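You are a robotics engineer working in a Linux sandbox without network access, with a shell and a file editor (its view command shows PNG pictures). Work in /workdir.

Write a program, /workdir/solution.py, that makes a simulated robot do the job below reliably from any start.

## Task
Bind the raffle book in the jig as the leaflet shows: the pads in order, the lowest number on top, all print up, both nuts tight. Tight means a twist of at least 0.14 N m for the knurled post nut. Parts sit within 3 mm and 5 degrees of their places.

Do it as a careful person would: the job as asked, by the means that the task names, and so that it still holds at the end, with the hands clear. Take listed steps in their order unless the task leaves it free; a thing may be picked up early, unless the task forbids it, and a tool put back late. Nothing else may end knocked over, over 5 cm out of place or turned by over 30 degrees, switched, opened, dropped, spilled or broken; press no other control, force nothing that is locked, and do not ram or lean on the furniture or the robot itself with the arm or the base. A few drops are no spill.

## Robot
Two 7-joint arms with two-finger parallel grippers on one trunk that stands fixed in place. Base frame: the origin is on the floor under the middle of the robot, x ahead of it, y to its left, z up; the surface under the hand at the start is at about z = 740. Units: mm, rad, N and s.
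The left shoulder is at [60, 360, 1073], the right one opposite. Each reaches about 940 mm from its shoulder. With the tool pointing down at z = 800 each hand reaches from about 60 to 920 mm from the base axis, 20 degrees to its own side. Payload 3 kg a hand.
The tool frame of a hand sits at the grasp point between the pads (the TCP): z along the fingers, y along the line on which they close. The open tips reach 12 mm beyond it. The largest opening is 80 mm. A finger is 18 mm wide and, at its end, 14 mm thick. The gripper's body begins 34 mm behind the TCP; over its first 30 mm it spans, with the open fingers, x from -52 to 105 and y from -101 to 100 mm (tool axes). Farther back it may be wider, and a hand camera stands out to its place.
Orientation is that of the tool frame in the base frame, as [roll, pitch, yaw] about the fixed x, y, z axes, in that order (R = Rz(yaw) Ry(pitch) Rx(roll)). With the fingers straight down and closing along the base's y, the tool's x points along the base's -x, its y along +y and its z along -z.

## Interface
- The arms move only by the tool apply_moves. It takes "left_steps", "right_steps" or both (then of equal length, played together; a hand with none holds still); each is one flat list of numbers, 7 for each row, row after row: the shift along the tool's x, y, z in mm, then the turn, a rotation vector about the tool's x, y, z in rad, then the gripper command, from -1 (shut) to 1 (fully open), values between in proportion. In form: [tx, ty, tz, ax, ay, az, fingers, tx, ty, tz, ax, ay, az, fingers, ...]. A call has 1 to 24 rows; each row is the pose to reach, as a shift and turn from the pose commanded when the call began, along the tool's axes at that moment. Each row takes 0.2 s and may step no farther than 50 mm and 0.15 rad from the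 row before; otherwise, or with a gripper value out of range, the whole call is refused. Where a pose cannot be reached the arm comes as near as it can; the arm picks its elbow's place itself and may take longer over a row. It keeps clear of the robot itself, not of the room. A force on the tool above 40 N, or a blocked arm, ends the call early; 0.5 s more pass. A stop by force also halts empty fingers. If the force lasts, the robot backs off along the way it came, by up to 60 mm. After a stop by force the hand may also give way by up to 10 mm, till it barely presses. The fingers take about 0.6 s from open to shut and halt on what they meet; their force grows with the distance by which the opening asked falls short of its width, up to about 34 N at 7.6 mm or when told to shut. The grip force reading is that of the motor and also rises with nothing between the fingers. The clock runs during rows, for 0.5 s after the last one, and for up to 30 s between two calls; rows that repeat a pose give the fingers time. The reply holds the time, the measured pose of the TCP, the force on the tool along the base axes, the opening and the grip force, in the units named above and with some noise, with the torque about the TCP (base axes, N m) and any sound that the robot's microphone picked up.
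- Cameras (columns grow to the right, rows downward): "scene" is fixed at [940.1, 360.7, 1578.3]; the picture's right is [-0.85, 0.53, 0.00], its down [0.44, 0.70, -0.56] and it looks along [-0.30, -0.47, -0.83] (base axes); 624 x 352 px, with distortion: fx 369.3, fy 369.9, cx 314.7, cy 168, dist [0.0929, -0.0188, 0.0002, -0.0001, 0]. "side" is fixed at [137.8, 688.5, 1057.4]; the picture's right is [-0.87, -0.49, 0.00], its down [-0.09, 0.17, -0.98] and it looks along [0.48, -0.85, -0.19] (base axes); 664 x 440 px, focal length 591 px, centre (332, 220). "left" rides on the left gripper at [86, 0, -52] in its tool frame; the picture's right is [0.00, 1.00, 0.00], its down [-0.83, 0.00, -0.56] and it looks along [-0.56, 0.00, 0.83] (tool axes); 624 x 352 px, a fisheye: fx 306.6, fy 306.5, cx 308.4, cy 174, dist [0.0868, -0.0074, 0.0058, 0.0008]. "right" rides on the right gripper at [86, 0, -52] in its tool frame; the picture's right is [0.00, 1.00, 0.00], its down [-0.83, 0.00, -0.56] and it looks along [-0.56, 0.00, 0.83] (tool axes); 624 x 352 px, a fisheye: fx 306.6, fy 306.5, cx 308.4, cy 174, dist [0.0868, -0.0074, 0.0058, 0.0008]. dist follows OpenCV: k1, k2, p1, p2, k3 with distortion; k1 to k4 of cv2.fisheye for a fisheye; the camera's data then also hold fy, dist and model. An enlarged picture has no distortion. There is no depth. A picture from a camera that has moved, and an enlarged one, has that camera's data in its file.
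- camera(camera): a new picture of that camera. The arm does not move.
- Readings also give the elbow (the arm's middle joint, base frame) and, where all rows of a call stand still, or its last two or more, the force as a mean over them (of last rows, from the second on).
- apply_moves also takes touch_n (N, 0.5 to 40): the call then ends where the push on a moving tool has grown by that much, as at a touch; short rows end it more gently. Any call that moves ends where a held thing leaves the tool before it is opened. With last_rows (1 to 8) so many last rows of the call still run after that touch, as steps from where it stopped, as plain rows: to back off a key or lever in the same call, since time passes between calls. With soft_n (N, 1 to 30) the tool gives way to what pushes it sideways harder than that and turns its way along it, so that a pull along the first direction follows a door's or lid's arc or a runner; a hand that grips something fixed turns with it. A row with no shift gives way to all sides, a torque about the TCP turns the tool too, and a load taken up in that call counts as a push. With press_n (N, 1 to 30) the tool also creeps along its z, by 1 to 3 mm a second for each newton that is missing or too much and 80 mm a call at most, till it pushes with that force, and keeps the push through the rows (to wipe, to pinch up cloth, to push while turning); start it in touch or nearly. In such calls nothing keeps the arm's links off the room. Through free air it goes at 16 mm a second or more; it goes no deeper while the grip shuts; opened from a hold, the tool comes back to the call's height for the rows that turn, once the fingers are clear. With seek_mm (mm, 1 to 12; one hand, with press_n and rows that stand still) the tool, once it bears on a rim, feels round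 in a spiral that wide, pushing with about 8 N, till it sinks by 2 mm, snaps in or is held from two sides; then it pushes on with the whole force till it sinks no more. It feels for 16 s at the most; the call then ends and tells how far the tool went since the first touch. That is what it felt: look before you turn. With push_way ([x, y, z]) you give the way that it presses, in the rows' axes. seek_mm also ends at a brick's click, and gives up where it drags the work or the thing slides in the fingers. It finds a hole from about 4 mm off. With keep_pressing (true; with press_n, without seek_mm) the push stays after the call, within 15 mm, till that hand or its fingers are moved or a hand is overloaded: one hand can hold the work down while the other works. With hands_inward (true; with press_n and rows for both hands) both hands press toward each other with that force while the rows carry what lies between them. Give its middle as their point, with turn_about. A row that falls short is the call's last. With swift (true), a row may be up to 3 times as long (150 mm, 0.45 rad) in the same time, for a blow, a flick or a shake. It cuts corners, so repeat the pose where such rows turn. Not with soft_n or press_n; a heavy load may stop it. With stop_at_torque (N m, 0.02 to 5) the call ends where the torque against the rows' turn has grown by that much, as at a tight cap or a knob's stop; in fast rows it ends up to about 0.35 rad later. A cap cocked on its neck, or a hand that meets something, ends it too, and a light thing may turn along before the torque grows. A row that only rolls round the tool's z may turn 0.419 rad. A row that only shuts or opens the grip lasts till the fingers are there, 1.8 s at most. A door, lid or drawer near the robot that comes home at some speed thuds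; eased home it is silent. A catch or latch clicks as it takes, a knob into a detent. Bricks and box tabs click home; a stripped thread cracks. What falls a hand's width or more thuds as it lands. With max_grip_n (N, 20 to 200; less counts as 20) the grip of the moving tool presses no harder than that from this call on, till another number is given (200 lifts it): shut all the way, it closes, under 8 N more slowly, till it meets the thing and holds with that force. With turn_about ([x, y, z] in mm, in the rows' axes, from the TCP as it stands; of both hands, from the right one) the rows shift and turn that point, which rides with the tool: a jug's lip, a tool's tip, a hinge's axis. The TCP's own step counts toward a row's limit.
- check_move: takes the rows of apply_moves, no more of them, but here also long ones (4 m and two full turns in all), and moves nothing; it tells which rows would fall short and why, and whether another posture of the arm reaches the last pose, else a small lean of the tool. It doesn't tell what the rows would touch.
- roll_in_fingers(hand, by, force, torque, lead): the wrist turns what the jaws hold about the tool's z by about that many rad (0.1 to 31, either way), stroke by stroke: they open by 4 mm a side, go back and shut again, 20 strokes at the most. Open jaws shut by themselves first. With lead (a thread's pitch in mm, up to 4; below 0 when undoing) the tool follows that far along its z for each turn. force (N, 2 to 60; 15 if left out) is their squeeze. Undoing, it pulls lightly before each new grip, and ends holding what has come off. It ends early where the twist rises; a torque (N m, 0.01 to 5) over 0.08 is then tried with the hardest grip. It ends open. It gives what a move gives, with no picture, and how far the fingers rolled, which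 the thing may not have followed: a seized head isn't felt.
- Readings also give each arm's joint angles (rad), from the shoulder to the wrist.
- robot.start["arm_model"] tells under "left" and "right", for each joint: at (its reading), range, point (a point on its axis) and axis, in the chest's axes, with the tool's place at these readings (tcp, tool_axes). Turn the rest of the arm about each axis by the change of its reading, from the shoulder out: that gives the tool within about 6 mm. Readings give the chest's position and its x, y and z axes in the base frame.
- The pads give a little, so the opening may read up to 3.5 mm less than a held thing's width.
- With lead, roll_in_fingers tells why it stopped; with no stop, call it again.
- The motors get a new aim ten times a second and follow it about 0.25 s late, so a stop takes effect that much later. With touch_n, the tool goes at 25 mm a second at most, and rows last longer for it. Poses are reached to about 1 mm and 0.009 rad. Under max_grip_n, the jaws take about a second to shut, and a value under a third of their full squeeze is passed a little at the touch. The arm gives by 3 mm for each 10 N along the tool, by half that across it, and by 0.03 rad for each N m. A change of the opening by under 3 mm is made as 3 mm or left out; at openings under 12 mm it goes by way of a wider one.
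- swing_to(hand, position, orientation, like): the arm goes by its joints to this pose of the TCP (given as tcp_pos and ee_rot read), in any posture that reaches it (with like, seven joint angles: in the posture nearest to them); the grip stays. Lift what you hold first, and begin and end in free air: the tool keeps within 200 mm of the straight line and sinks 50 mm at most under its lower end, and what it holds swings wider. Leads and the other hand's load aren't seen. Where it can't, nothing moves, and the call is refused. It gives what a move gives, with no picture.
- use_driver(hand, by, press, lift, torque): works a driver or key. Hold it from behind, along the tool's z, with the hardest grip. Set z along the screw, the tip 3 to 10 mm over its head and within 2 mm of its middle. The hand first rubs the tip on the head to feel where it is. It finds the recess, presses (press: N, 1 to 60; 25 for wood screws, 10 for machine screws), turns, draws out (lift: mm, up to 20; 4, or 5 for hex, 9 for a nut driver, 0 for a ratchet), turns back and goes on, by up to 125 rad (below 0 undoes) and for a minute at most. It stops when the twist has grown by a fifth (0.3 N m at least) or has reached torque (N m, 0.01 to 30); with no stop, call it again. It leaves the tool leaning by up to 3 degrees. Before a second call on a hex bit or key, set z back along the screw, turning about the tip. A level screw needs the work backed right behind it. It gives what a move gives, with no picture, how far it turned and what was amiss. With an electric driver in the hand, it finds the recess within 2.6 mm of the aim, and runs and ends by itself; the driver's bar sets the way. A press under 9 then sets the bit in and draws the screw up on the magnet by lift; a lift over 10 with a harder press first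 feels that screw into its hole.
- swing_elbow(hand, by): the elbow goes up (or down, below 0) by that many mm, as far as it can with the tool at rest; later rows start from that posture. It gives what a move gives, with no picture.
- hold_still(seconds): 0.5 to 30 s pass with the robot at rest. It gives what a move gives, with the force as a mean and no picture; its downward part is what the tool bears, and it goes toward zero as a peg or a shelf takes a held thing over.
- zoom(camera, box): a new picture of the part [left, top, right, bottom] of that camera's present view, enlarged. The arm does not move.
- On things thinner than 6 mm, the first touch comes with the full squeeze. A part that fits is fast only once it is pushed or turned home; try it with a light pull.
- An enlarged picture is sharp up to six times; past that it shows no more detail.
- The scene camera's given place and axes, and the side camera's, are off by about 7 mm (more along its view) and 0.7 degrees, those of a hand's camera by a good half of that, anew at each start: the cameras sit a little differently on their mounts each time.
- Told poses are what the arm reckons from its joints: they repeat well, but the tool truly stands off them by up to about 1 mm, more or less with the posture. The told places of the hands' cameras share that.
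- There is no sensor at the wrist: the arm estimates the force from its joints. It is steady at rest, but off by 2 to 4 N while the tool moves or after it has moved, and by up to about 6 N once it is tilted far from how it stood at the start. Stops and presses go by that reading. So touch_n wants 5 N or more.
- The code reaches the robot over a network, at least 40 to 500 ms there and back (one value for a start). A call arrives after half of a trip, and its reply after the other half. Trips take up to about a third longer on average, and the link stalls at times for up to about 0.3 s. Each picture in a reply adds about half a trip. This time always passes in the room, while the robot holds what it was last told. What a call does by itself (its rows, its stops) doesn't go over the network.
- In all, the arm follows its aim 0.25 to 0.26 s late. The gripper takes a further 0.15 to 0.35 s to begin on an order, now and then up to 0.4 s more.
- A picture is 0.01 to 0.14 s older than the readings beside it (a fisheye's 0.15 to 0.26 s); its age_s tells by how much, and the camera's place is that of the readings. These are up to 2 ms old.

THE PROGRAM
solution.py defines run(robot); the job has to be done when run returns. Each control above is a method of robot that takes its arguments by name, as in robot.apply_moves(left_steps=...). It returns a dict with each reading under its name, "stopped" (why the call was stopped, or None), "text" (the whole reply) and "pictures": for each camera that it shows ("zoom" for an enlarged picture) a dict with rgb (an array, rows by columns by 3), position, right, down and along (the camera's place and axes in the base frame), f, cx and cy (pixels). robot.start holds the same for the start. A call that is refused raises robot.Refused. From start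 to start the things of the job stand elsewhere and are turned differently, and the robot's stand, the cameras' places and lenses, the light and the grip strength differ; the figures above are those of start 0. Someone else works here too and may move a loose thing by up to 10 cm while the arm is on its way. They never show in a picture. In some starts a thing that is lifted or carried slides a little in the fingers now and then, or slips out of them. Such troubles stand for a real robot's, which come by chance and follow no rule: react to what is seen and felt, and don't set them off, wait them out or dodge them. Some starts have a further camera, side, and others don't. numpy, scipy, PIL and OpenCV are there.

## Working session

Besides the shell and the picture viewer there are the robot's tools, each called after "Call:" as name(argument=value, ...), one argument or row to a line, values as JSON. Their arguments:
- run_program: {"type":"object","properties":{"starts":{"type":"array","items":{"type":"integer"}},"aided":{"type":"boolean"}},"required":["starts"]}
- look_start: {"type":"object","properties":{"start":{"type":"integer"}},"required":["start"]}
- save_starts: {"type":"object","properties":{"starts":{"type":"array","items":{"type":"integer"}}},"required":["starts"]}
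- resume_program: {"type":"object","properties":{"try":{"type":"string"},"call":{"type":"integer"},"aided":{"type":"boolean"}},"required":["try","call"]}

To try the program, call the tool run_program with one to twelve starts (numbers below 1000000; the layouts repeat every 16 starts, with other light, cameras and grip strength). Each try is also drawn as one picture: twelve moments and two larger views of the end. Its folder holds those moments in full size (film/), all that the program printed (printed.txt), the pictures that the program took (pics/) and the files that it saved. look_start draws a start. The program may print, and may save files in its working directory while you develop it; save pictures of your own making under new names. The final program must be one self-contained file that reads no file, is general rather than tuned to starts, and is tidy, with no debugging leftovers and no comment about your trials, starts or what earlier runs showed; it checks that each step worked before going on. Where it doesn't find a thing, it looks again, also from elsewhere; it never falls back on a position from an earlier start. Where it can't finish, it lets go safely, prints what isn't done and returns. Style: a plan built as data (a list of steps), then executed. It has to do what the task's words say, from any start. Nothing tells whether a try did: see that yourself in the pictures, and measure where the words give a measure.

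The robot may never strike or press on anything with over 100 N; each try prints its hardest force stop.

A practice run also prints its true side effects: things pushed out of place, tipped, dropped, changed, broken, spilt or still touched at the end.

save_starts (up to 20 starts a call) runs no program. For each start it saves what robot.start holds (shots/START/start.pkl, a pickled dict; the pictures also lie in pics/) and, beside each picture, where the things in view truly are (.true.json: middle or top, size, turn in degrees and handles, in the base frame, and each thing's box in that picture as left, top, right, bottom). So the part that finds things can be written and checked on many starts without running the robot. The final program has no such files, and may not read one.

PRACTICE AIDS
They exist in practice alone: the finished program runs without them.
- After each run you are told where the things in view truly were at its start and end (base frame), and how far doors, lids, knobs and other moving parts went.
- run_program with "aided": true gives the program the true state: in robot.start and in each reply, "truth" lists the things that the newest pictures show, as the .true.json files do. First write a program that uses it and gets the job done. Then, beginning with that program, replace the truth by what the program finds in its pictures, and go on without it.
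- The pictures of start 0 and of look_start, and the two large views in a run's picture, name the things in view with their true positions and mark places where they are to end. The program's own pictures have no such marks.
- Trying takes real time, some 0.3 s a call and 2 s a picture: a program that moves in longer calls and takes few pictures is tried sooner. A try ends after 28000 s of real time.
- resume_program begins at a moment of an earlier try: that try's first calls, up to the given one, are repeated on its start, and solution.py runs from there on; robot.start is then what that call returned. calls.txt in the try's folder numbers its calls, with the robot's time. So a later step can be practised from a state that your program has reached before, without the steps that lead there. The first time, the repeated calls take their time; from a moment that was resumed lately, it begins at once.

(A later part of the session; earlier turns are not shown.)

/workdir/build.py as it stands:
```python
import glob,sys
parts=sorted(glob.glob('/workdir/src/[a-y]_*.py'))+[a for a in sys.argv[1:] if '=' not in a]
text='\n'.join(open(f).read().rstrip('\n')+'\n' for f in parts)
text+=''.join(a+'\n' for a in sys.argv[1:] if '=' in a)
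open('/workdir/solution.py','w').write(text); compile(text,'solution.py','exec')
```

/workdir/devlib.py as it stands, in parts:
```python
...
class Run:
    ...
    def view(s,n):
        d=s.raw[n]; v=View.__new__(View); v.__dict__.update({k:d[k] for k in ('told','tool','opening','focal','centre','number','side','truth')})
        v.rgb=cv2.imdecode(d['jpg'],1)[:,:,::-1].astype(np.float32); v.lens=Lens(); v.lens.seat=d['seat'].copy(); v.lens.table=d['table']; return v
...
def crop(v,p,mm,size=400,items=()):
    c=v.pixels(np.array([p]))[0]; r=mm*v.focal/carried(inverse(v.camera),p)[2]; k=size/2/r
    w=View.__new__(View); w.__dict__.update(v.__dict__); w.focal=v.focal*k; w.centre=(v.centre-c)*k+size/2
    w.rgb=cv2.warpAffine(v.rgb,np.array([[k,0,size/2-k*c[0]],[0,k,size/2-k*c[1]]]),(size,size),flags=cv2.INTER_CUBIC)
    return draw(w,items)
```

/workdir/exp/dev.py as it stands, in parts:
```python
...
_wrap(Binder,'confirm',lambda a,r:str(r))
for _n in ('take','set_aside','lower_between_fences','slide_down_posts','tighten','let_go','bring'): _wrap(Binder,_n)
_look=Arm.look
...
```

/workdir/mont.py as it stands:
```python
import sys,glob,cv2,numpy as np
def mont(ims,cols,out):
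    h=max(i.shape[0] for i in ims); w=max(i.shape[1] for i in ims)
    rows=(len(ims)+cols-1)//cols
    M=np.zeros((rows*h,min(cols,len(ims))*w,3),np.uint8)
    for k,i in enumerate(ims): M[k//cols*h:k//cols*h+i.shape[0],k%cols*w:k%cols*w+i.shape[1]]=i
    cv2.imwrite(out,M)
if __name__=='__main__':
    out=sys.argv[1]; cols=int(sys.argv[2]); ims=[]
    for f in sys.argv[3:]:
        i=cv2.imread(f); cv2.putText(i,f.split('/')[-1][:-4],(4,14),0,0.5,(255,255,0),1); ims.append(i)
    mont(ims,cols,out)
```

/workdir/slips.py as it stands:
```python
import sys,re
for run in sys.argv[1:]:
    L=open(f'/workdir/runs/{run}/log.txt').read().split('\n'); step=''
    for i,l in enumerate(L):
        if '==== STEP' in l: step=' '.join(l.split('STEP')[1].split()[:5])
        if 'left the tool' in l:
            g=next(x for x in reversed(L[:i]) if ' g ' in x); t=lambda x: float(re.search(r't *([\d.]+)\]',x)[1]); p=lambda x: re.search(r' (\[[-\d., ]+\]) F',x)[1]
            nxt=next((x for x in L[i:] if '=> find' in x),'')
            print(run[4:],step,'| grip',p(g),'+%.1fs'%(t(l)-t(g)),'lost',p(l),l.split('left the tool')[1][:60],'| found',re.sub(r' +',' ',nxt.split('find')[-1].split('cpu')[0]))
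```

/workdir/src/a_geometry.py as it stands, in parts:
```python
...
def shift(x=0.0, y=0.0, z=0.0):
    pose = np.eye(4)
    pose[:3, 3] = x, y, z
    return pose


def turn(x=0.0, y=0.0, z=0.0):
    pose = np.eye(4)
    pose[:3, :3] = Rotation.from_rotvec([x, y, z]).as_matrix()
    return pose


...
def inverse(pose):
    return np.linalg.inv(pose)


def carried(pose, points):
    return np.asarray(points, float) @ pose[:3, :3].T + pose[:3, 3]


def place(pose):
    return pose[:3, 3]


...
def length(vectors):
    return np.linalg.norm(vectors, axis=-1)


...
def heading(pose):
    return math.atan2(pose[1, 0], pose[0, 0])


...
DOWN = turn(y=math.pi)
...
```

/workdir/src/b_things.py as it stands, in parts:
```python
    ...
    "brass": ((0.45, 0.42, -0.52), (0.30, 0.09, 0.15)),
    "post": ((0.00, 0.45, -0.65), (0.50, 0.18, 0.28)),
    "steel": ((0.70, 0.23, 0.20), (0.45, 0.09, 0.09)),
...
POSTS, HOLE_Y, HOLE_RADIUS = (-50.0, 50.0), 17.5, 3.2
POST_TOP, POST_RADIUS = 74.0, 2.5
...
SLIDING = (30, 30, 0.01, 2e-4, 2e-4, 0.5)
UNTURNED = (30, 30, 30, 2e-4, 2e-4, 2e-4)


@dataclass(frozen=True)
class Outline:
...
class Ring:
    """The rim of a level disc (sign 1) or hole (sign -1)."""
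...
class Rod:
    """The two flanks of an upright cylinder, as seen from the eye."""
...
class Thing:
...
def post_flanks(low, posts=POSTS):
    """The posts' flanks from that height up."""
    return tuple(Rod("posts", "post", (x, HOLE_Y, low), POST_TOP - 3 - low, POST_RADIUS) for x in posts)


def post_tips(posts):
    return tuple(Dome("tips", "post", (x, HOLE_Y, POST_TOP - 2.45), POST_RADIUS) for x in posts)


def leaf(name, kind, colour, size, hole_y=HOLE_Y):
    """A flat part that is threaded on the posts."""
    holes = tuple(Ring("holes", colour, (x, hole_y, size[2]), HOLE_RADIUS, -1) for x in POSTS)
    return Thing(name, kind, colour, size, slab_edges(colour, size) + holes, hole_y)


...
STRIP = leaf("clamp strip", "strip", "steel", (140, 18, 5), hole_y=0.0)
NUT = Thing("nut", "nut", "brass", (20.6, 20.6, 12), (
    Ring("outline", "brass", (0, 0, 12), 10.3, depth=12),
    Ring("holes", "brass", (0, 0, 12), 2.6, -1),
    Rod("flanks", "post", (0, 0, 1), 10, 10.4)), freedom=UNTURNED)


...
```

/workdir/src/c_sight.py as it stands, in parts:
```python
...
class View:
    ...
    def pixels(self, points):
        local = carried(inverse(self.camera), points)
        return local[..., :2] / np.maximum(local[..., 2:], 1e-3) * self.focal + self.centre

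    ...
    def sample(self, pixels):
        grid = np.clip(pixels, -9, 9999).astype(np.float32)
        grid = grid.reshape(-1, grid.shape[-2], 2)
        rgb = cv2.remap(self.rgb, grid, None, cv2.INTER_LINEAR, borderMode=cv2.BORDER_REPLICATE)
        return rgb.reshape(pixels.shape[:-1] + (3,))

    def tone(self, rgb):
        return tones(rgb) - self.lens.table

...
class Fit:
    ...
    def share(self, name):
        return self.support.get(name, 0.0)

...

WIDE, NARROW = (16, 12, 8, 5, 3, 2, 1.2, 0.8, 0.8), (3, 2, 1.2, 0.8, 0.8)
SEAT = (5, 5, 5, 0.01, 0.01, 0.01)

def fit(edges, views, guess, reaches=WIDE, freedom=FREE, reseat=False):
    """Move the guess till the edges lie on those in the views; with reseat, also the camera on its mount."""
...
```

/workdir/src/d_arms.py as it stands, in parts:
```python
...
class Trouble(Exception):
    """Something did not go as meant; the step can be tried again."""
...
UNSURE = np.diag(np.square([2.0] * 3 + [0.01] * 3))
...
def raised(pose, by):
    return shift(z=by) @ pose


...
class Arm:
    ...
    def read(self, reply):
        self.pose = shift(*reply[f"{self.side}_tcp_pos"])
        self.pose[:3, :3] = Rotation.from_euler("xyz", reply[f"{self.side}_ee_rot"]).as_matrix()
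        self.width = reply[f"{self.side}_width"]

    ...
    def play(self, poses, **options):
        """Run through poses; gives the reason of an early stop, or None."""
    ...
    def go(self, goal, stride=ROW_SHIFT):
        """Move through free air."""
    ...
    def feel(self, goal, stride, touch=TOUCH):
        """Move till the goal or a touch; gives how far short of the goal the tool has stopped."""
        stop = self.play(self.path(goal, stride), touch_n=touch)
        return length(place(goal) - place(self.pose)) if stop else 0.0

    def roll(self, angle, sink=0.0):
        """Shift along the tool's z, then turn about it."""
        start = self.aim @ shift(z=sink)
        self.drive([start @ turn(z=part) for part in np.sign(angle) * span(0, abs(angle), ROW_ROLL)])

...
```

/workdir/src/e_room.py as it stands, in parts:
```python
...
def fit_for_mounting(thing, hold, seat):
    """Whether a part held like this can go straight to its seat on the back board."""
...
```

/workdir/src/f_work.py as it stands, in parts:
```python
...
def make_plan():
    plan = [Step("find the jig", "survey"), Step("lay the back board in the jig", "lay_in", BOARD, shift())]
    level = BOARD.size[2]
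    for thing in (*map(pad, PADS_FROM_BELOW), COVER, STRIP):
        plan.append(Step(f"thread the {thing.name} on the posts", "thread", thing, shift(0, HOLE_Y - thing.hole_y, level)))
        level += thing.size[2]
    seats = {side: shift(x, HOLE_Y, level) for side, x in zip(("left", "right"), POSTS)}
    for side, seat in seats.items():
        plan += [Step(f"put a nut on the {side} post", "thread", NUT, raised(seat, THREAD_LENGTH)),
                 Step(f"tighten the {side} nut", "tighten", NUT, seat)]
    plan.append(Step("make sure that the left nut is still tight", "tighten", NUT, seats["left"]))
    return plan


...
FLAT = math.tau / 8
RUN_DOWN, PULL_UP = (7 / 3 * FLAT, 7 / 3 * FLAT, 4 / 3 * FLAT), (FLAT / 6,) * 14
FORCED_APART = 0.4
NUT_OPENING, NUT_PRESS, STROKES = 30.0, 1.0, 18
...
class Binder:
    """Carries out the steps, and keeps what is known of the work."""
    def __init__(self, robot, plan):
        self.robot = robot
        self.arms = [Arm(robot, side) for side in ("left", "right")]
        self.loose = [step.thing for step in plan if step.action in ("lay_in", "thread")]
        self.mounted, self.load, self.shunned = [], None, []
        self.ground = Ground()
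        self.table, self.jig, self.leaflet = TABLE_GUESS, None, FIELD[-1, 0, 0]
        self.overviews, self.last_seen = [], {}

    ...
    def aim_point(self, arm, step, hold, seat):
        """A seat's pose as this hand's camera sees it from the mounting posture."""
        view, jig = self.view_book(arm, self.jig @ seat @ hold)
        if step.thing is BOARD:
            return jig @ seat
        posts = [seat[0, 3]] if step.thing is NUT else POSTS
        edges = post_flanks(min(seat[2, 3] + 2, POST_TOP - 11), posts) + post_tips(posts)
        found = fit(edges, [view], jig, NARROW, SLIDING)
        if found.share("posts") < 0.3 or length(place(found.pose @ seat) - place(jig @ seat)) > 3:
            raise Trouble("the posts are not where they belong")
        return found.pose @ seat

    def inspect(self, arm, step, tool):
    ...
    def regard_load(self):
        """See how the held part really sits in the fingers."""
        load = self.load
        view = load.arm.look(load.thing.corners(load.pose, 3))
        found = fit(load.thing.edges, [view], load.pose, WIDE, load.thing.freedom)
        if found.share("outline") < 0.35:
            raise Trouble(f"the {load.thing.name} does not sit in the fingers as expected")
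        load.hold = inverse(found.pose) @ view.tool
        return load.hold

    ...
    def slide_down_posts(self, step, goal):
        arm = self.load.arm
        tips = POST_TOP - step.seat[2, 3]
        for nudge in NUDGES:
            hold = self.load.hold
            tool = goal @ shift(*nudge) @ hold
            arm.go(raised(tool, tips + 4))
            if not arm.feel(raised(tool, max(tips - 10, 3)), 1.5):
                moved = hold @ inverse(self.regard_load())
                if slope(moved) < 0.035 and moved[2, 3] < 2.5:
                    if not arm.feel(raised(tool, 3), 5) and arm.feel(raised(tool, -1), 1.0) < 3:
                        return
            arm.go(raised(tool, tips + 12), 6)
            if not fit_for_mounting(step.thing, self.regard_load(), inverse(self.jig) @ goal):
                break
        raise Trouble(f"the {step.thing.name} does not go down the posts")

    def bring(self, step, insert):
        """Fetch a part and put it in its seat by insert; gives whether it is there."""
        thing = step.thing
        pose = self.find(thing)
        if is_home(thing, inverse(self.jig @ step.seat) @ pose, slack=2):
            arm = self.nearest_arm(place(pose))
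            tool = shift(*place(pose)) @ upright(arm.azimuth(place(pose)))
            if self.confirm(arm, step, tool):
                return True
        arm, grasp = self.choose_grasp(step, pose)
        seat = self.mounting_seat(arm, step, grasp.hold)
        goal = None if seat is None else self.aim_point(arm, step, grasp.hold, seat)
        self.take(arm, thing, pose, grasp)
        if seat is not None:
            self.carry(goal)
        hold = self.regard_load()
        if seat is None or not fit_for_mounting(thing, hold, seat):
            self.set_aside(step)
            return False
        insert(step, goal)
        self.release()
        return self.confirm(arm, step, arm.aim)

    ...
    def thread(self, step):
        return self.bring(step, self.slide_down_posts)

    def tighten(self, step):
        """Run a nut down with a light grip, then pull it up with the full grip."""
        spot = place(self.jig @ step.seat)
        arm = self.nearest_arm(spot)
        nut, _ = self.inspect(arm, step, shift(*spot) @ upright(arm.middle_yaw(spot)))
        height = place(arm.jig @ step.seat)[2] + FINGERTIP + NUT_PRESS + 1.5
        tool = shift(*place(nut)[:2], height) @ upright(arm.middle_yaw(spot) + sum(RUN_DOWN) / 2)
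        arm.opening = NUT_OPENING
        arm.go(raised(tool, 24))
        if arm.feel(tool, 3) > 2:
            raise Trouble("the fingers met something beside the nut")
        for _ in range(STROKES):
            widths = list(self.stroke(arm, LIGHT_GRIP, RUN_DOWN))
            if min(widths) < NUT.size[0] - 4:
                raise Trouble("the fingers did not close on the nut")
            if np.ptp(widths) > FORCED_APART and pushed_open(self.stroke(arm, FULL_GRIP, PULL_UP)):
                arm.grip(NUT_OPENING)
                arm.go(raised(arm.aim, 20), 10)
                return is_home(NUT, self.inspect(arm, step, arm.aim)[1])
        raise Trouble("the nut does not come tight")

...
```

```bash
cd /workdir && python slips.py 017_start0 017_start1 017_start2 2>&1 | cut -c1-260; python lg.py 017_start0 1 553 702 | grep -v "^[0-9]* \. " | grep -v "brass \[62[0-9.]* -[67][0-9.]* 81" | grep -v wood | cut -c1-150 | uniq | head -48;  python lg.py 017_start1 1 318 364 | grep -v "^[0-9]* \. " | cut -c1-150 | uniq | head -14
```

```text
start0 6 thread the yellow pad | grip [605.9, -377.4, 765.6] +2.7s lost [605.5, -377.3, 854.1] ; the commanded pose is now the measured one | found  [ 602.87 -370.9 752.47] yaw -80.84 n [0. 0.] 
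start0 10 put a nut on | grip [469.2, -140.6, 754.4] +1.7s lost [469.1, -140.4, 774.8] ; the commanded pose is now the measured one | found  [ 467.97 -138.66 742.38] yaw 0.00 n [0. 0.] 
start0 12 put a nut on | grip [457.8, -127.2, 754.8] +9.0s lost [443.8, -102.4, 858.6] ; the commanded pose is now the measured one | found  [ 474.23 -113.37 743.18] yaw -0.00 n [0. 0.] 
start2 3 thread the blue pad | grip [603.6, 154.4, 763.9] +12.2s lost [606.1, -111.4, 810.3] ; the commanded pose is now the measured one T [0.19, 0.02,  | found  [ 604.68 -120.14 764.19] yaw -89.95 n [0. 0.] 
553 fit#144 v107 post [601.05 -121.51 753.19] yaw -86.39 n [0.01 0.01] {posts: 1.0, tips: 1.0}
553 => aim_point [621.67 -170.3 818.2 ] yaw -86.39 n [0.01 0.01]
553 take right nut
557 fit#145 v108 brass [692.4 -114.27 741.38] yaw 0.00 n [-0. 0.] {outline: 1.0, holes: 1.0, flanks: 1.0}
564 fit#146 v109 brass [622.77 -164.13 836.49] yaw -86.17 n [-0. 0.] {outline: 0.42, holes: 0.56, flanks: 1.0}
564 => regard_load [6.11 -1.18 17.61] lean [-0.06 0.13 0. ] yaw 164.99
564 set_aside put a nut on the right post
564 => free_spot [450. -110. 740.54] yaw -45.32 n [0. 0.]
574 fit#147 v110 brass [453.23 -114.24 742.32] yaw 0.00 n [-0. 0.] {outline: 1.0, holes: 1.0}
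574 => find [453.23 -114.24 742.32] yaw 0.00 n [0. 0.]
574 => choose_grasp right [-0. -0. 13.5] lean [0. -0. 0.] yaw 75 cost 0.0 open 34.6
577 fit#149 v111 post [601.66 -121.37 753.26] yaw -86.89 n [0.01 0.01] {posts: 1.0, tips: 1.0}
577 => aim_point [621.85 -170.34 818.27] yaw 3.11 n [0.01 0.01]
577 take right nut
581 fit#150 v112 brass [453.42 -114.53 740.78] yaw 0.00 n [0. 0.] {outline: 1.0, holes: 1.0, flanks: 1.0}
588 fit#151 v113 brass [624.66 -158.4 834.09] yaw 3.09 n [0.06 -0.01] {outline: 0.23, holes: 0.31, flanks: 0.71}
588 TROUBLE the nut does not sit in the fingers as expected
588 let_go put a nut on the right post
589 set_aside put a nut on the right post
589 => free_spot [450. -150. 740.54] yaw -0.32 n [0. 0.]
598 fit#152 v114 brass [449.28 -149.68 742.42] yaw 0.00 n [0. 0.] {outline: 1.0, holes: 1.0}
598 => find [449.28 -149.68 742.42] yaw 0.00 n [0. 0.]
598 => choose_grasp right [-0. -0. 13.5] lean [0. -0. 0.] yaw 75 cost 0.0 open 34.6
601 fit#154 v115 post [600.13 -122.16 753.23] yaw -85.29 n [0.01 0.01] {posts: 1.0, tips: 1.0}
601 => aim_point [621.68 -170.55 818.24] yaw 4.71 n [0.01 0.01]
601 take right nut
605 fit#155 v116 brass [449.46 -150.01 740.83] yaw 0.00 n [0. 0.] {outline: 1.0, holes: 1.0, flanks: 1.0}
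612 fit#156 v117 brass [622.83 -163.6 836.34] yaw 4.41 n [-0.06 0.01] {outline: 0.42, holes: 0.5, flanks: 0.93}
612 => regard_load [-1.51 -6.4 17.56] lean [0.09 -0.12 0. ] yaw 75.21
612 set_aside put a nut on the right post
612 => free_spot [460. -120. 740.54] yaw -0.32 n [0. 0.]
622 fit#157 v118 brass [457.94 -126.7 742.33] yaw 0.00 n [-0. 0.] {outline: 1.0, holes: 1.0}
622 => find [457.94 -126.7 742.33] yaw 0.00 n [0. 0.]
622 => choose_grasp right [-0. -0. 13.5] lean [0. -0. 0.] yaw 75 cost 0.0 open 34.6
625 fit#159 v119 post [607.04 -119.47 753.14] yaw -93.23 n [0.01 0.01] {posts: 1.0, tips: 1.0}
625 => aim_point [621.7 -170.37 818.15] yaw -3.23 n [0.01 0.01]
625 take right nut
629 fit#160 v120 brass [457.88 -127.33 740.99] yaw -0.00 n [0. 0.] {outline: 1.0, holes: 1.0, flanks: 1.0}
636 fit#161 v121 brass [623.82 -163.91 836.12] yaw -3.21 n [0.11 -0.04] {outline: 0.38, holes: 0.5, flanks: 0.79}
636 => regard_load [-1.97 -6.9 17.48] lean [0.02 0.09 0. ] yaw 74.92
636 set_aside put a nut on the right post
636 => free_spot [440. -100. 740.54] yaw -90.32 n [0. 0.]
638 TROUBLE the part slipped out of the fingers
638 let_go put a nut on the right post
643 fit#162 v122 brass [474.23 -113.37 743.18] yaw -0.00 n [-0. -0.] {outline: 1.0, holes: 1.0}
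643 => find [474.23 -113.37 743.18] yaw -0.00 n [0. 0.]
643 => choose_grasp right [-0. -0. 13.5] lean [0. -0. 0.] yaw 45 cost 0.0 open 34.6
646 fit#164 v123 post [605.03 -118.82 753.61] yaw -91.39 n [0.01 -0. ] {posts: 0.0, tips: 0.18}
320 fit#88 v77 brass [621.12 -69.73 839.5 ] yaw 0.40 n [0.13 -0.01] {outline: 0.85, holes: 1.0, flanks: 0.29}
320 => regard_load [0.05 -0.37 13.4 ] lean [0.05 -0.14 0. ] yaw 59.91
320 slide_down_posts put a nut on the left post
323 fit#89 v78 brass [631.37 -52.53 808.78] yaw 0.40 n [0.03 0.05] {outline: 0.07, holes: 0.0, flanks: 0.5}
323 TROUBLE the nut does not sit in the fingers as expected
323 let_go put a nut on the left post
324 set_aside put a nut on the left post
324 => free_spot [450. -120. 739.54] yaw -90.11 n [0. 0.]
334 fit#90 v79 brass [449.56 -120.03 740.39] yaw -0.00 n [-0. -0.] {outline: 1.0, holes: 1.0}
334 => find [449.56 -120.03 740.39] yaw -0.00 n [0. 0.]
334 => choose_grasp right [-0. -0. 13.5] lean [0. -0. 0.] yaw 30 cost 0.0 open 34.6
337 fit#91 v80 wood [604.93 -119.99 751.78] yaw -90.16 n [-0. 0.01] {outline: 0.83, screws: 0.25}
337 fit#92 v80 post [608.91 -124.37 751.78] yaw -83.35 n [-0. 0.01] {posts: 0.93, tips: 0.18}
337 TROUBLE the posts are not where they belong
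```

```bash
cd /workdir && cat > t7.py <<'EOF'
from devlib import *
for run in ('017_start0','017_start1','017_start2'):
    R=Run(run); last=None
    for n,f in R.fits.items():
        if f['edges'][0][1]['colour']!='brass': continue
        v=R.view(f['views'][-1])
        if v.opening>25: last=None; continue
        if last is None: last=inverse(f['guess'])@v.tool
        hold=last; g=v.tool@inverse(hold)@turn(z=heading(hold))
        out=[]
        for sched in (WIDE,(6,4,3,2,1.2,0.8,0.8)):
            r=fit(NUT.edges,[v],g,sched,(0.005,30,30,2e-4,2e-4,2e-4))
            out.append(f"{place(inverse(g)@r.pose)} {[round(s,1) for s in r.support.values()]}")
        print(run[-1],n,place(inverse(v.tool)@g),*out)
EOF
python t7.py
```

```text
0 93 [ 0.59 -0.1  13.09] [-0.   -0.48 -0.13] [0.8, 1.0, 0.4] [-0.   -0.48 -0.13] [0.8, 1.0, 0.4]
0 98 [ 0.44 -0.43 13.27] [-0.   -0.44  0.25] [0.9, 1.0, 0.2] [-0.   -0.43  0.24] [0.9, 1.0, 0.2]
0 99 [ 0.44 -0.43 13.27] [-0.   -0.72 -0.  ] [0.9, 1.0, 0.3] [-0.   -0.72 -0.  ] [0.9, 1.0, 0.3]
0 100 [ 0.44 -0.43 13.27] [-0.   -0.38  0.26] [0.9, 1.0, 0.2] [-0.   -0.38  0.26] [0.9, 1.0, 0.2]
0 101 [ 0.44 -0.43 13.27] [-0.   -0.47 -0.01] [0.9, 1.0, 0.2] [-0.   -0.47 -0.01] [0.9, 1.0, 0.2]
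0 102 [ 0.44 -0.43 13.27] [-0.   -0.34 -0.09] [0.9, 1.0, 0.3] [-0.   -0.34 -0.09] [0.9, 1.0, 0.2]
0 103 [ 0.44 -0.43 13.27] [-0.   -0.65  0.15] [0.9, 1.0, 0.3] [-0.   -0.66  0.15] [0.9, 1.0, 0.3]
0 104 [ 0.44 -0.43 13.27] [-0.   -0.49  0.59] [0.9, 0.7, 0.2] [-0.   -0.47  0.59] [0.9, 0.7, 0.2]
0 113 [ 0.36  0.42 13.7 ] [-0.    0.25 -0.74] [0.9, 1.0, 0.8] [-0.    0.25 -0.74] [0.9, 1.0, 0.8]
0 114 [ 0.36  0.42 13.7 ] [-0.    0.38 -0.48] [0.9, 0.9, 0.5] [-0.    0.38 -0.48] [0.9, 0.9, 0.5]
0 146 [-0.06  0.07 13.62] [-0.   -0.39 -0.95] [0.9, 1.0, 0.5] [-0.   -0.39 -0.95] [0.9, 1.0, 0.5]
0 151 [ 0.57 -0.39 13.31] [-0.    0.39 -0.1 ] [0.3, 0.2, 0.4] [-0.    0.39 -0.1 ] [0.3, 0.2, 0.4]
0 156 [ 0.6  -0.2  13.97] [-0.   -0.63 -0.02] [0.9, 1.0, 0.6] [-0.   -0.63 -0.02] [0.9, 1.0, 0.6]
0 161 [ 0.1  -0.13 13.81] [-0.   -0.1  -0.07] [0.8, 0.4, 0.5] [-0.   -0.1  -0.07] [0.8, 0.4, 0.5]
0 172 [-0.39 -0.02 13.64] [-0.   -0.12 -0.32] [0.8, 0.9, 0.6] [-0.   -0.12 -0.32] [0.8, 0.9, 0.6]
0 177 [-0.22  0.57 13.57] [-0.    0.62 -0.22] [0.9, 0.8, 0.4] [-0.    0.62 -0.22] [0.9, 0.8, 0.4]
1 88 [ 0.23 -0.2  13.25] [-0.   -0.4   0.14] [0.8, 1.0, 0.4] [-0.   -0.4   0.14] [0.8, 1.0, 0.4]
1 89 [ 0.23 -0.2  13.25] [-0.   -1.84 -0.18] [0.1, 0.2, 0.6] [-0.    0.74 -0.26] [0.1, 0.2, 0.4]
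1 97 [-0.03  0.06 13.33] [-0.    0.18  0.01] [0.8, 1.0, 0.8] [-0.    0.18  0.01] [0.8, 1.0, 0.8]
1 98 [-0.03  0.06 13.33] [-0.    0.04  0.39] [0.8, 1.0, 0.9] [-0.    0.04  0.39] [0.8, 1.0, 0.9]
1 115 [ 0.34  0.1  13.38] [-0.   -0.16  0.09] [0.9, 1.0, 0.8] [-0.   -0.16  0.09] [0.9, 1.0, 0.8]
1 116 [ 0.34  0.1  13.38] [-0.   -0.28 -0.15] [0.8, 1.0, 0.8] [-0.   -0.28 -0.15] [0.8, 1.0, 0.8]
2 92 [ 0.04 -0.05 13.73] [-0.   -0.25 -0.02] [0.8, 1.0, 0.6] [-0.   -0.25 -0.02] [0.8, 1.0, 0.6]
2 93 [ 0.04 -0.05 13.73] [-0.   -0.13 -0.65] [0.9, 1.0, 0.8] [-0.   -0.13 -0.65] [0.9, 1.0, 0.8]
2 94 [ 0.04 -0.05 13.73] [-0.   -0.15 -0.43] [0.9, 1.0, 0.7] [-0.   -0.15 -0.43] [0.9, 1.0, 0.7]
2 95 [ 0.04 -0.05 13.73] [-0.   -0.46 -0.47] [0.9, 1.0, 0.7] [-0.   -0.46 -0.47] [0.9, 1.0, 0.7]
2 96 [ 0.04 -0.05 13.73] [-0.   -0.08 -0.33] [0.9, 1.0, 0.6] [-0.   -0.08 -0.33] [0.9, 1.0, 0.6]
2 97 [ 0.04 -0.05 13.73] [-0.   -0.32 -0.53] [0.9, 1.0, 0.6] [-0.   -0.32 -0.53] [0.9, 1.0, 0.6]
2 98 [ 0.04 -0.05 13.73] [ 0.    0.15 -0.48] [0.9, 1.0, 0.7] [ 0.    0.15 -0.48] [0.9, 1.0, 0.7]
2 103 [ 0.32 -0.02 13.54] [-0.   -0.03 -0.03] [0.9, 1.0, 0.7] [-0.   -0.03 -0.03] [0.9, 1.0, 0.7]
2 104 [ 0.32 -0.02 13.54] [-0.   -0.   -0.23] [0.9, 1.0, 0.8] [-0.   -0.   -0.23] [0.9, 1.0, 0.8]
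2 129 [ 0.24 -0.32 13.85] [-0.   -0.72  0.21] [0.9, 1.0, 0.4] [-0.   -0.71  0.21] [1.0, 1.0, 0.4]
2 130 [ 0.24 -0.32 13.85] [-0.   -0.43 -0.3 ] [1.0, 1.0, 0.4] [-0.   -0.42 -0.3 ] [0.9, 1.0, 0.5]
```

```bash
cd /workdir && cat > t8.py <<'EOF'
from devlib import *
ims=[]
for run,n in (('017_start0',151),('017_start0',161),('017_start1',88),('017_start1',89),('017_start2',92),('017_start2',129)):
    R=Run(run); f=R.fits[n]; v=R.view(f['views'][-1]); g=v.tool@shift(0,0,13.5)@DOWN
    ims.append(crop(v,carried(g,[0,0,6]),22,300))
    pts=carried(g,[(6,0,12),(-6,0,12),(0,6,12),(0,-6,12),(-10.3,0,6)]); print(n,*v.tone(v.sample(v.pixels(pts)[None]))[0],v.lens.table)
mont(ims,6,'v/a.png')
EOF
python t8.py
```

```text
151 [-0.29  0.39 -0.58] [-0.27  0.39 -0.53] [-0.53  0.4  -0.43] [-0.62  0.38 -0.36] [-0.27  0.44 -0.83] [ 4.62 -0.18 -0.19]
161 [-0.21  0.4  -0.44] [-0.3   0.41 -0.45] [-0.46  0.36 -0.33] [-0.56  0.35 -0.28] [-0.49  0.44 -0.89] [ 4.62 -0.18 -0.19]
88 [-0.06  0.42 -0.3 ] [-0.15  0.41 -0.36] [-0.3   0.37 -0.18] [-0.3   0.4  -0.17] [-0.41  0.48 -0.92] [ 4.54 -0.25 -0.21]
89 [-0.19  0.4  -0.3 ] [-0.31  0.43 -0.34] [-0.46  0.36 -0.21] [-0.4   0.38 -0.23] [-0.68  0.51 -0.89] [ 4.54 -0.25 -0.21]
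92 [-0.12  0.41 -0.42] [-0.23  0.41 -0.43] [-0.41  0.41 -0.37] [-0.51  0.43 -0.48] [-0.37  0.49 -0.85] [ 4.75 -0.19 -0.23]
129 [ 0.13  0.4  -0.38] [ 0.02  0.41 -0.49] [-0.13  0.39 -0.34] [-0.35  0.42 -0.42] [-0.14  0.43 -0.86] [ 4.75 -0.19 -0.23]
```

View /workdir/v/a.png

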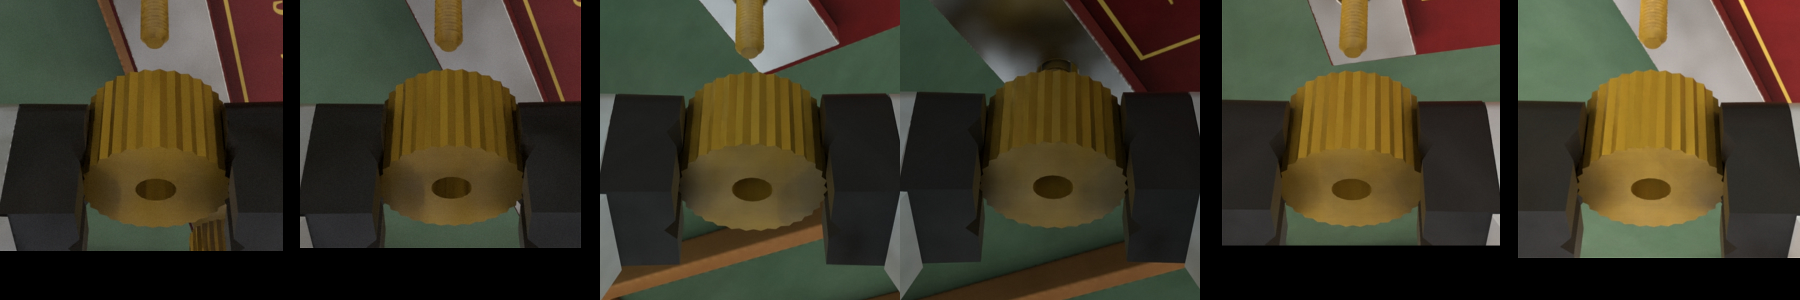

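```bash
cd /workdir && python - <<'EOF'
def sub(path, old, new):
    s=open(path).read(); assert s.count(old)==1, (path, old); open(path,'w').write(s.replace(old,new))
b='src/b_things.py'
sub(b,'''    "post": (''','''    "shaded brass": ((-0.20, 0.40, -0.38), (0.50, 0.08, 0.15)),
    "post": (''')
sub(b,'''UNTURNED = (30, 30, 30, 2e-4, 2e-4, 2e-4)
''','''UNTURNED = (30, 30, 30, 2e-4, 2e-4, 2e-4)
SHIFTING = (30, 30, 0.01, 2e-4, 2e-4, 2e-4)
BETWEEN_JAWS = (0.005, 30, 30, 2e-4, 2e-4, 2e-4)
''')
sub(b,'''NUT = Thing("nut", "nut", "brass", (20.6, 20.6, 12), (
    Ring("outline", "brass", (0, 0, 12), 10.3, depth=12),
    Ring("holes", "brass", (0, 0, 12), 2.6, -1),
    Rod("flanks", "post", (0, 0, 1), 10, 10.4)), freedom=UNTURNED)
''','''NUT = Thing("nut", "nut", "brass", (20.6, 20.6, 12),
            nut_face("brass") + (Rod("flanks", "post", (0, 0, 1), 10, 10.4),), freedom=UNTURNED)
''')
sub(b,'''def leaf(name''','''def nut_face(colour):
    return Ring("outline", colour, (0, 0, 12), 10.3, depth=12), Ring("holes", colour, (0, 0, 12), 2.6, -1)


def leaf(name''')
c='src/c_sight.py'
sub(c,'''WIDE, NARROW = (16, 12, 8, 5, 3, 2, 1.2, 0.8, 0.8), (3, 2, 1.2, 0.8, 0.8)
''','''NARROW = (3, 2, 1.2, 0.8, 0.8)
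MEDIUM, WIDE = (5, 4) + NARROW, (16, 12, 8, 5) + NARROW
''')
d='src/d_arms.py'
sub(d,'''    def roll(self''','''    def seek(self, width):
        """Press down and feel round till the held part sinks in."""
        self.play([self.aim] * 2, press_n=8, seek_mm=width)
        self.aim, self.doubt = self.pose, UNSURE

    def roll(self''')
f='src/f_work.py'
sub(f,'''        posts = [seat[0, 3]] if step.thing is NUT else POSTS
        edges = post_flanks(min(seat[2, 3] + 2, POST_TOP - 11), posts) + post_tips(posts)
        found = fit(edges, [view], jig, NARROW, SLIDING)
        if found.share("posts") < 0.3 or length(place(found.pose @ seat) - place(jig @ seat)) > 3:
            raise Trouble("the posts are not where they belong")
        return found.pose @ seat
''','''        posts, freedom = ([seat[0, 3]], SHIFTING) if step.thing is NUT else (POSTS, SLIDING)
        edges = post_flanks(min(seat[2, 3] + 2, POST_TOP - 11), posts) + post_tips(posts)
        found = fit(edges, [view], jig, NARROW, freedom)
        if found.share("posts") > 0.3 and length(place(found.pose) - place(jig)) < 3:
            return found.pose @ seat
        if step.thing is NUT:
            return jig @ seat
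        raise Trouble("the posts are not where they belong")
''')
sub(f,'''        found = fit(load.thing.edges, [view], load.pose, WIDE, load.thing.freedom)
        if found.share''','''        if load.thing is NUT:
            spin = turn(z=heading(load.hold))
            found = fit(nut_face("shaded brass"), [view], load.pose @ spin, MEDIUM, BETWEEN_JAWS)
            found.pose = found.pose @ inverse(spin)
        else:
            found = fit(load.thing.edges, [view], load.pose, WIDE, load.thing.freedom)
        if found.share''')
sub(f,'''            if not arm.feel(raised(tool, max(tips - 10, 3)), 1.5):''','''            if not arm.feel(raised(tool, tips - 10), 1.5):''')
sub(f,'''    def bring(self''','''    def set_on_post(self, step, goal):
        arm = self.load.arm
        tip = POST_TOP - step.seat[2, 3]
        for _ in range(3):
            tool = goal @ self.load.hold
            arm.go(raised(tool, tip + 4))
            if arm.feel(raised(tool, -1), 1.0) > tip / 2:
                arm.seek(4)
            self.regard_load()
            if place(self.load.pose)[2] - place(goal)[2] < tip / 2:
                return
            arm.go(raised(arm.aim, 8), 4)
            if not fit_for_mounting(NUT, self.regard_load(), step.seat):
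                break
        raise Trouble("the nut does not go on its post")

    def bring(self''')
sub(f,'''        return self.bring(step, self.slide_down_posts)
''','''        return self.bring(step, self.slide_down_posts)

    def put_on(self, step):
        return self.bring(step, self.set_on_post)
''')
sub(f,'''post", "thread", NUT''','''post", "put_on", NUT''')
sub(f,'''if step.action in ("lay_in", "thread")]''','''if step.action in ("lay_in", "thread", "put_on")]''')
sub(f,'(FLAT / 6,) * 14\nFORCED_APART = 0.4','(FLAT / 6,) * 12\nTWITCH, FORCED_APART = 0.2, 0.55')
sub(f,'''            if np.ptp(widths) > FORCED_APART and pushed_open''','''            if np.diff(widths).max() > TWITCH and pushed_open''')
EOF
sed -i "s/'slide_down_posts',/'slide_down_posts','set_on_post',/" exp/dev.py
sed -i 's/for sched in (WIDE,(6,4,3,2,1.2,0.8,0.8)):/for sched in (MEDIUM,):/; s/r=fit(NUT.edges/r=fit(nut_face("shaded brass")/; s/place(inverse(v.tool)@g),//' t7.py; python t7.py | paste - - -
cat > exp/seek1.py <<'EOF'
def set_on_post(self,step,goal):
    arm=self.load.arm; tip=POST_TOP-step.seat[2,3]
    for off in ((0,0),(1.5,0),(0,1.5),(-1.5,0),(0,-1.5),(2.5,2),(-2,-2.5),(0,0)):
        tool=shift(*off)@goal@self.load.hold
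        arm.go(raised(tool,tip+4))
        short=arm.feel(raised(tool,-1),1.0)
        if short>tip/2: arm.seek(4)
        self.regard_load()
        print(off,round(short,1),place(self.load.pose)-place(goal),place(self.load.hold),_S['t'])
        arm.go(raised(arm.aim,16),4); self.regard_load()
    raise SystemExit
Binder.set_on_post=set_on_post
EOF
python build.py exp/dev.py exp/seek1.py 'RESUME=("017_start0",10)'
```

```text
0 93 [-0.   -0.45 -0.14] [1.0, 1.0]	0 98 [-0.   -0.44  0.24] [0.9, 1.0]	0 99 [-0.   -0.73 -0.01] [0.9, 1.0]
0 100 [-0.   -0.39  0.25] [0.9, 1.0]	0 101 [-0.   -0.44 -0.02] [0.9, 1.0]	0 102 [-0.   -0.39 -0.1 ] [0.9, 1.0]
0 103 [-0.   -0.69  0.14] [0.9, 1.0]	0 104 [-0.   -0.51  0.57] [1.0, 1.0]	0 113 [-0.    0.23 -0.74] [1.0, 1.0]
0 114 [-0.    0.38 -0.48] [1.0, 1.0]	0 146 [-0.   -0.32 -0.95] [0.9, 1.0]	0 151 [-0.   -1.16 -0.08] [1.0, 1.0]
0 156 [-0.   -0.54 -0.03] [0.9, 1.0]	0 161 [-0.   -0.1  -0.06] [0.9, 1.0]	0 172 [-0.   -0.17 -0.31] [1.0, 1.0]
0 177 [-0.    0.62 -0.21] [1.0, 1.0]	1 88 [-0.   -0.47  0.13] [1.0, 1.0]	1 89 [-0.   -0.58 -0.25] [0.9, 1.0]
1 97 [-0.   -0.04  0.01] [0.8, 1.0]	1 98 [-0.    0.08  0.38] [0.8, 1.0]	1 115 [-0.   -0.15  0.09] [0.9, 1.0]
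1 116 [-0.   -0.2  -0.15] [0.9, 1.0]	2 92 [-0.   -0.43 -0.04] [0.9, 1.0]	2 93 [-0.   -0.3  -0.65] [0.9, 1.0]
2 94 [-0.   -0.32 -0.43] [0.9, 1.0]	2 95 [-0.   -0.63 -0.48] [0.9, 1.0]	2 96 [-0.   -0.24 -0.33] [0.9, 1.0]
2 97 [-0.   -0.49 -0.53] [0.9, 1.0]	2 98 [-0.    0.01 -0.47] [0.9, 1.0]	2 103 [-0.   -0.25 -0.03] [0.9, 1.0]
2 104 [-0.   -0.23 -0.22] [0.9, 1.0]	2 129 [-0.   -0.67  0.2 ] [0.9, 1.0]	2 130 [-0.   -0.31 -0.32] [1.0, 1.0]
```

Call:
resume_program(
  try="017_start0",
  call=319,
  aided=true,
)

```text
start 0: the program ran to its end; ended at 637 s after 66 calls; force stops 0; side effects: raffle nut is still touched; picture: runs/018_start0/film.png
truly, at the start (base frame, mm): back board with posts middle [462.0, -140.0, 777.0], turned 177.0 degrees; orange ticket pad middle [520.0, -386.0, 756.0], turned -78.0 degrees; blue ticket pad middle [719.0, 139.0, 756.0], turned -113.0 degrees; green ticket pad middle [434.0, -402.0, 756.0], turned -78.0 degrees; pink ticket pad middle [638.0, 170.0, 756.0], turned -109.0 degrees; yellow ticket pad middle [605.0, -370.0, 756.0], turned -81.0 degrees; white ticket pad middle [801.0, 108.0, 756.0], turned -110.0 degrees; lettered cover board middle [690.0, -353.0, 754.0], turned -79.0 degrees; clamp strip middle [786.0, -100.0, 754.0], turned -88.0 degrees; knurled post nut middle [692.0, -114.0, 746.0], turned 129.0 degrees; knurled post nut middle [717.0, -21.0, 746.0], turned 77.0 degrees; pad rest middle [562.0, -378.0, 746.0], turned -79.0 degrees; pad rest middle [678.0, 155.0, 746.0], turned -111.0 degrees; strip rest middle [786.0, -100.0, 746.0], turned -88.0 degrees
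truly, at the end (base frame, mm): back board with posts middle [605.0, -121.0, 789.0], turned -90.0 degrees; orange ticket pad middle [605.0, -120.0, 760.0], turned -90.0 degrees; blue ticket pad middle [605.0, -120.0, 768.0], turned -90.0 degrees; green ticket pad middle [605.0, -120.0, 776.0], turned -90.0 degrees; pink ticket pad middle [605.0, -120.0, 784.0], turned -90.0 degrees; yellow ticket pad middle [605.0, -121.0, 792.0], turned -90.0 degrees; white ticket pad middle [605.0, -121.0, 800.0], turned -90.0 degrees; lettered cover board middle [605.0, -121.0, 806.0], turned -90.0 degrees; clamp strip middle [622.0, -121.0, 810.0], turned -90.0 degrees; knurled post nut middle [692.0, -114.0, 746.0], turned 129.0 degrees; knurled post nut middle [622.0, -70.0, 838.0], turned 90.0 degrees; strip rest middle [785.0, -100.0, 746.0], turned -88.0 degrees; pad rest middle [678.0, 155.0, 746.0], turned -111.0 degrees; pad rest middle [562.0, -378.0, 746.0], turned -79.0 degrees; leaflet middle [974.0, -120.0, 873.0], turned -90.0 degrees
(0, 0) 0.0 [-0.24  0.6  -0.5 ] [ 0.43  0.11 14.2 ] 566.9
(1.5, 0) 0.0 [ 0.94  0.65 -0.94] [ 0.22  0.16 14.64] 573.8
(0, 1.5) 9.6 [ 0.46 -0.   -0.94] [ 0.07  0.2  14.44] 584.5
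(-1.5, 0) 9.6 [ 0.32 -0.06 -0.77] [ 0.17  0.18 14.07] 595.3
(0, -1.5) 8.8 [ 0.49 -0.37 -0.51] [ 0.27  0.15 14.01] 604.9
(2.5, 2) 9.9 [ 0.09 -0.41 -0.41] [-0.1   0.25 13.91] 616.0
(-2, -2.5) 9.3 [ 0.43 -0.8  -0.22] [ 0.21  0.16 13.51] 626.7
(0, 0) 0.0 [ 0.18 -0.28 -0.2 ] [-0.09  0.25 13.5 ] 634.4
^^^^^
  File "solution.py", line 1441, in carry_out
    r=_carry_out(self,step)
  File "solution.py", line 1347, in carry_out
    if getattr(self, step.action)(step):
       ~~~~~~~~~~~~~~~~~~~~~~~~~~^^^^^^
  File "solution.py", line 1301, in put_on
    return self.bring(step, self.set_on_post)
           ~~~~~~~~~~^^^^^^^^^^^^^^^^^^^^^^^^
  File "solution.py", line 1402, in g
    try: r=f(self,*a,**k)
           ~^^^^^^^^^^^^^
  File "solution.py", line 1252, in bring
    insert(step, goal)
    ~~~~~~^^^^^^^^^^^^
  File "solution.py", line 1470, in set_on_post
    raise SystemExit
SystemExit
```

```bash
cd /workdir && python build.py exp/dev.py
```

```text
(no output)
```

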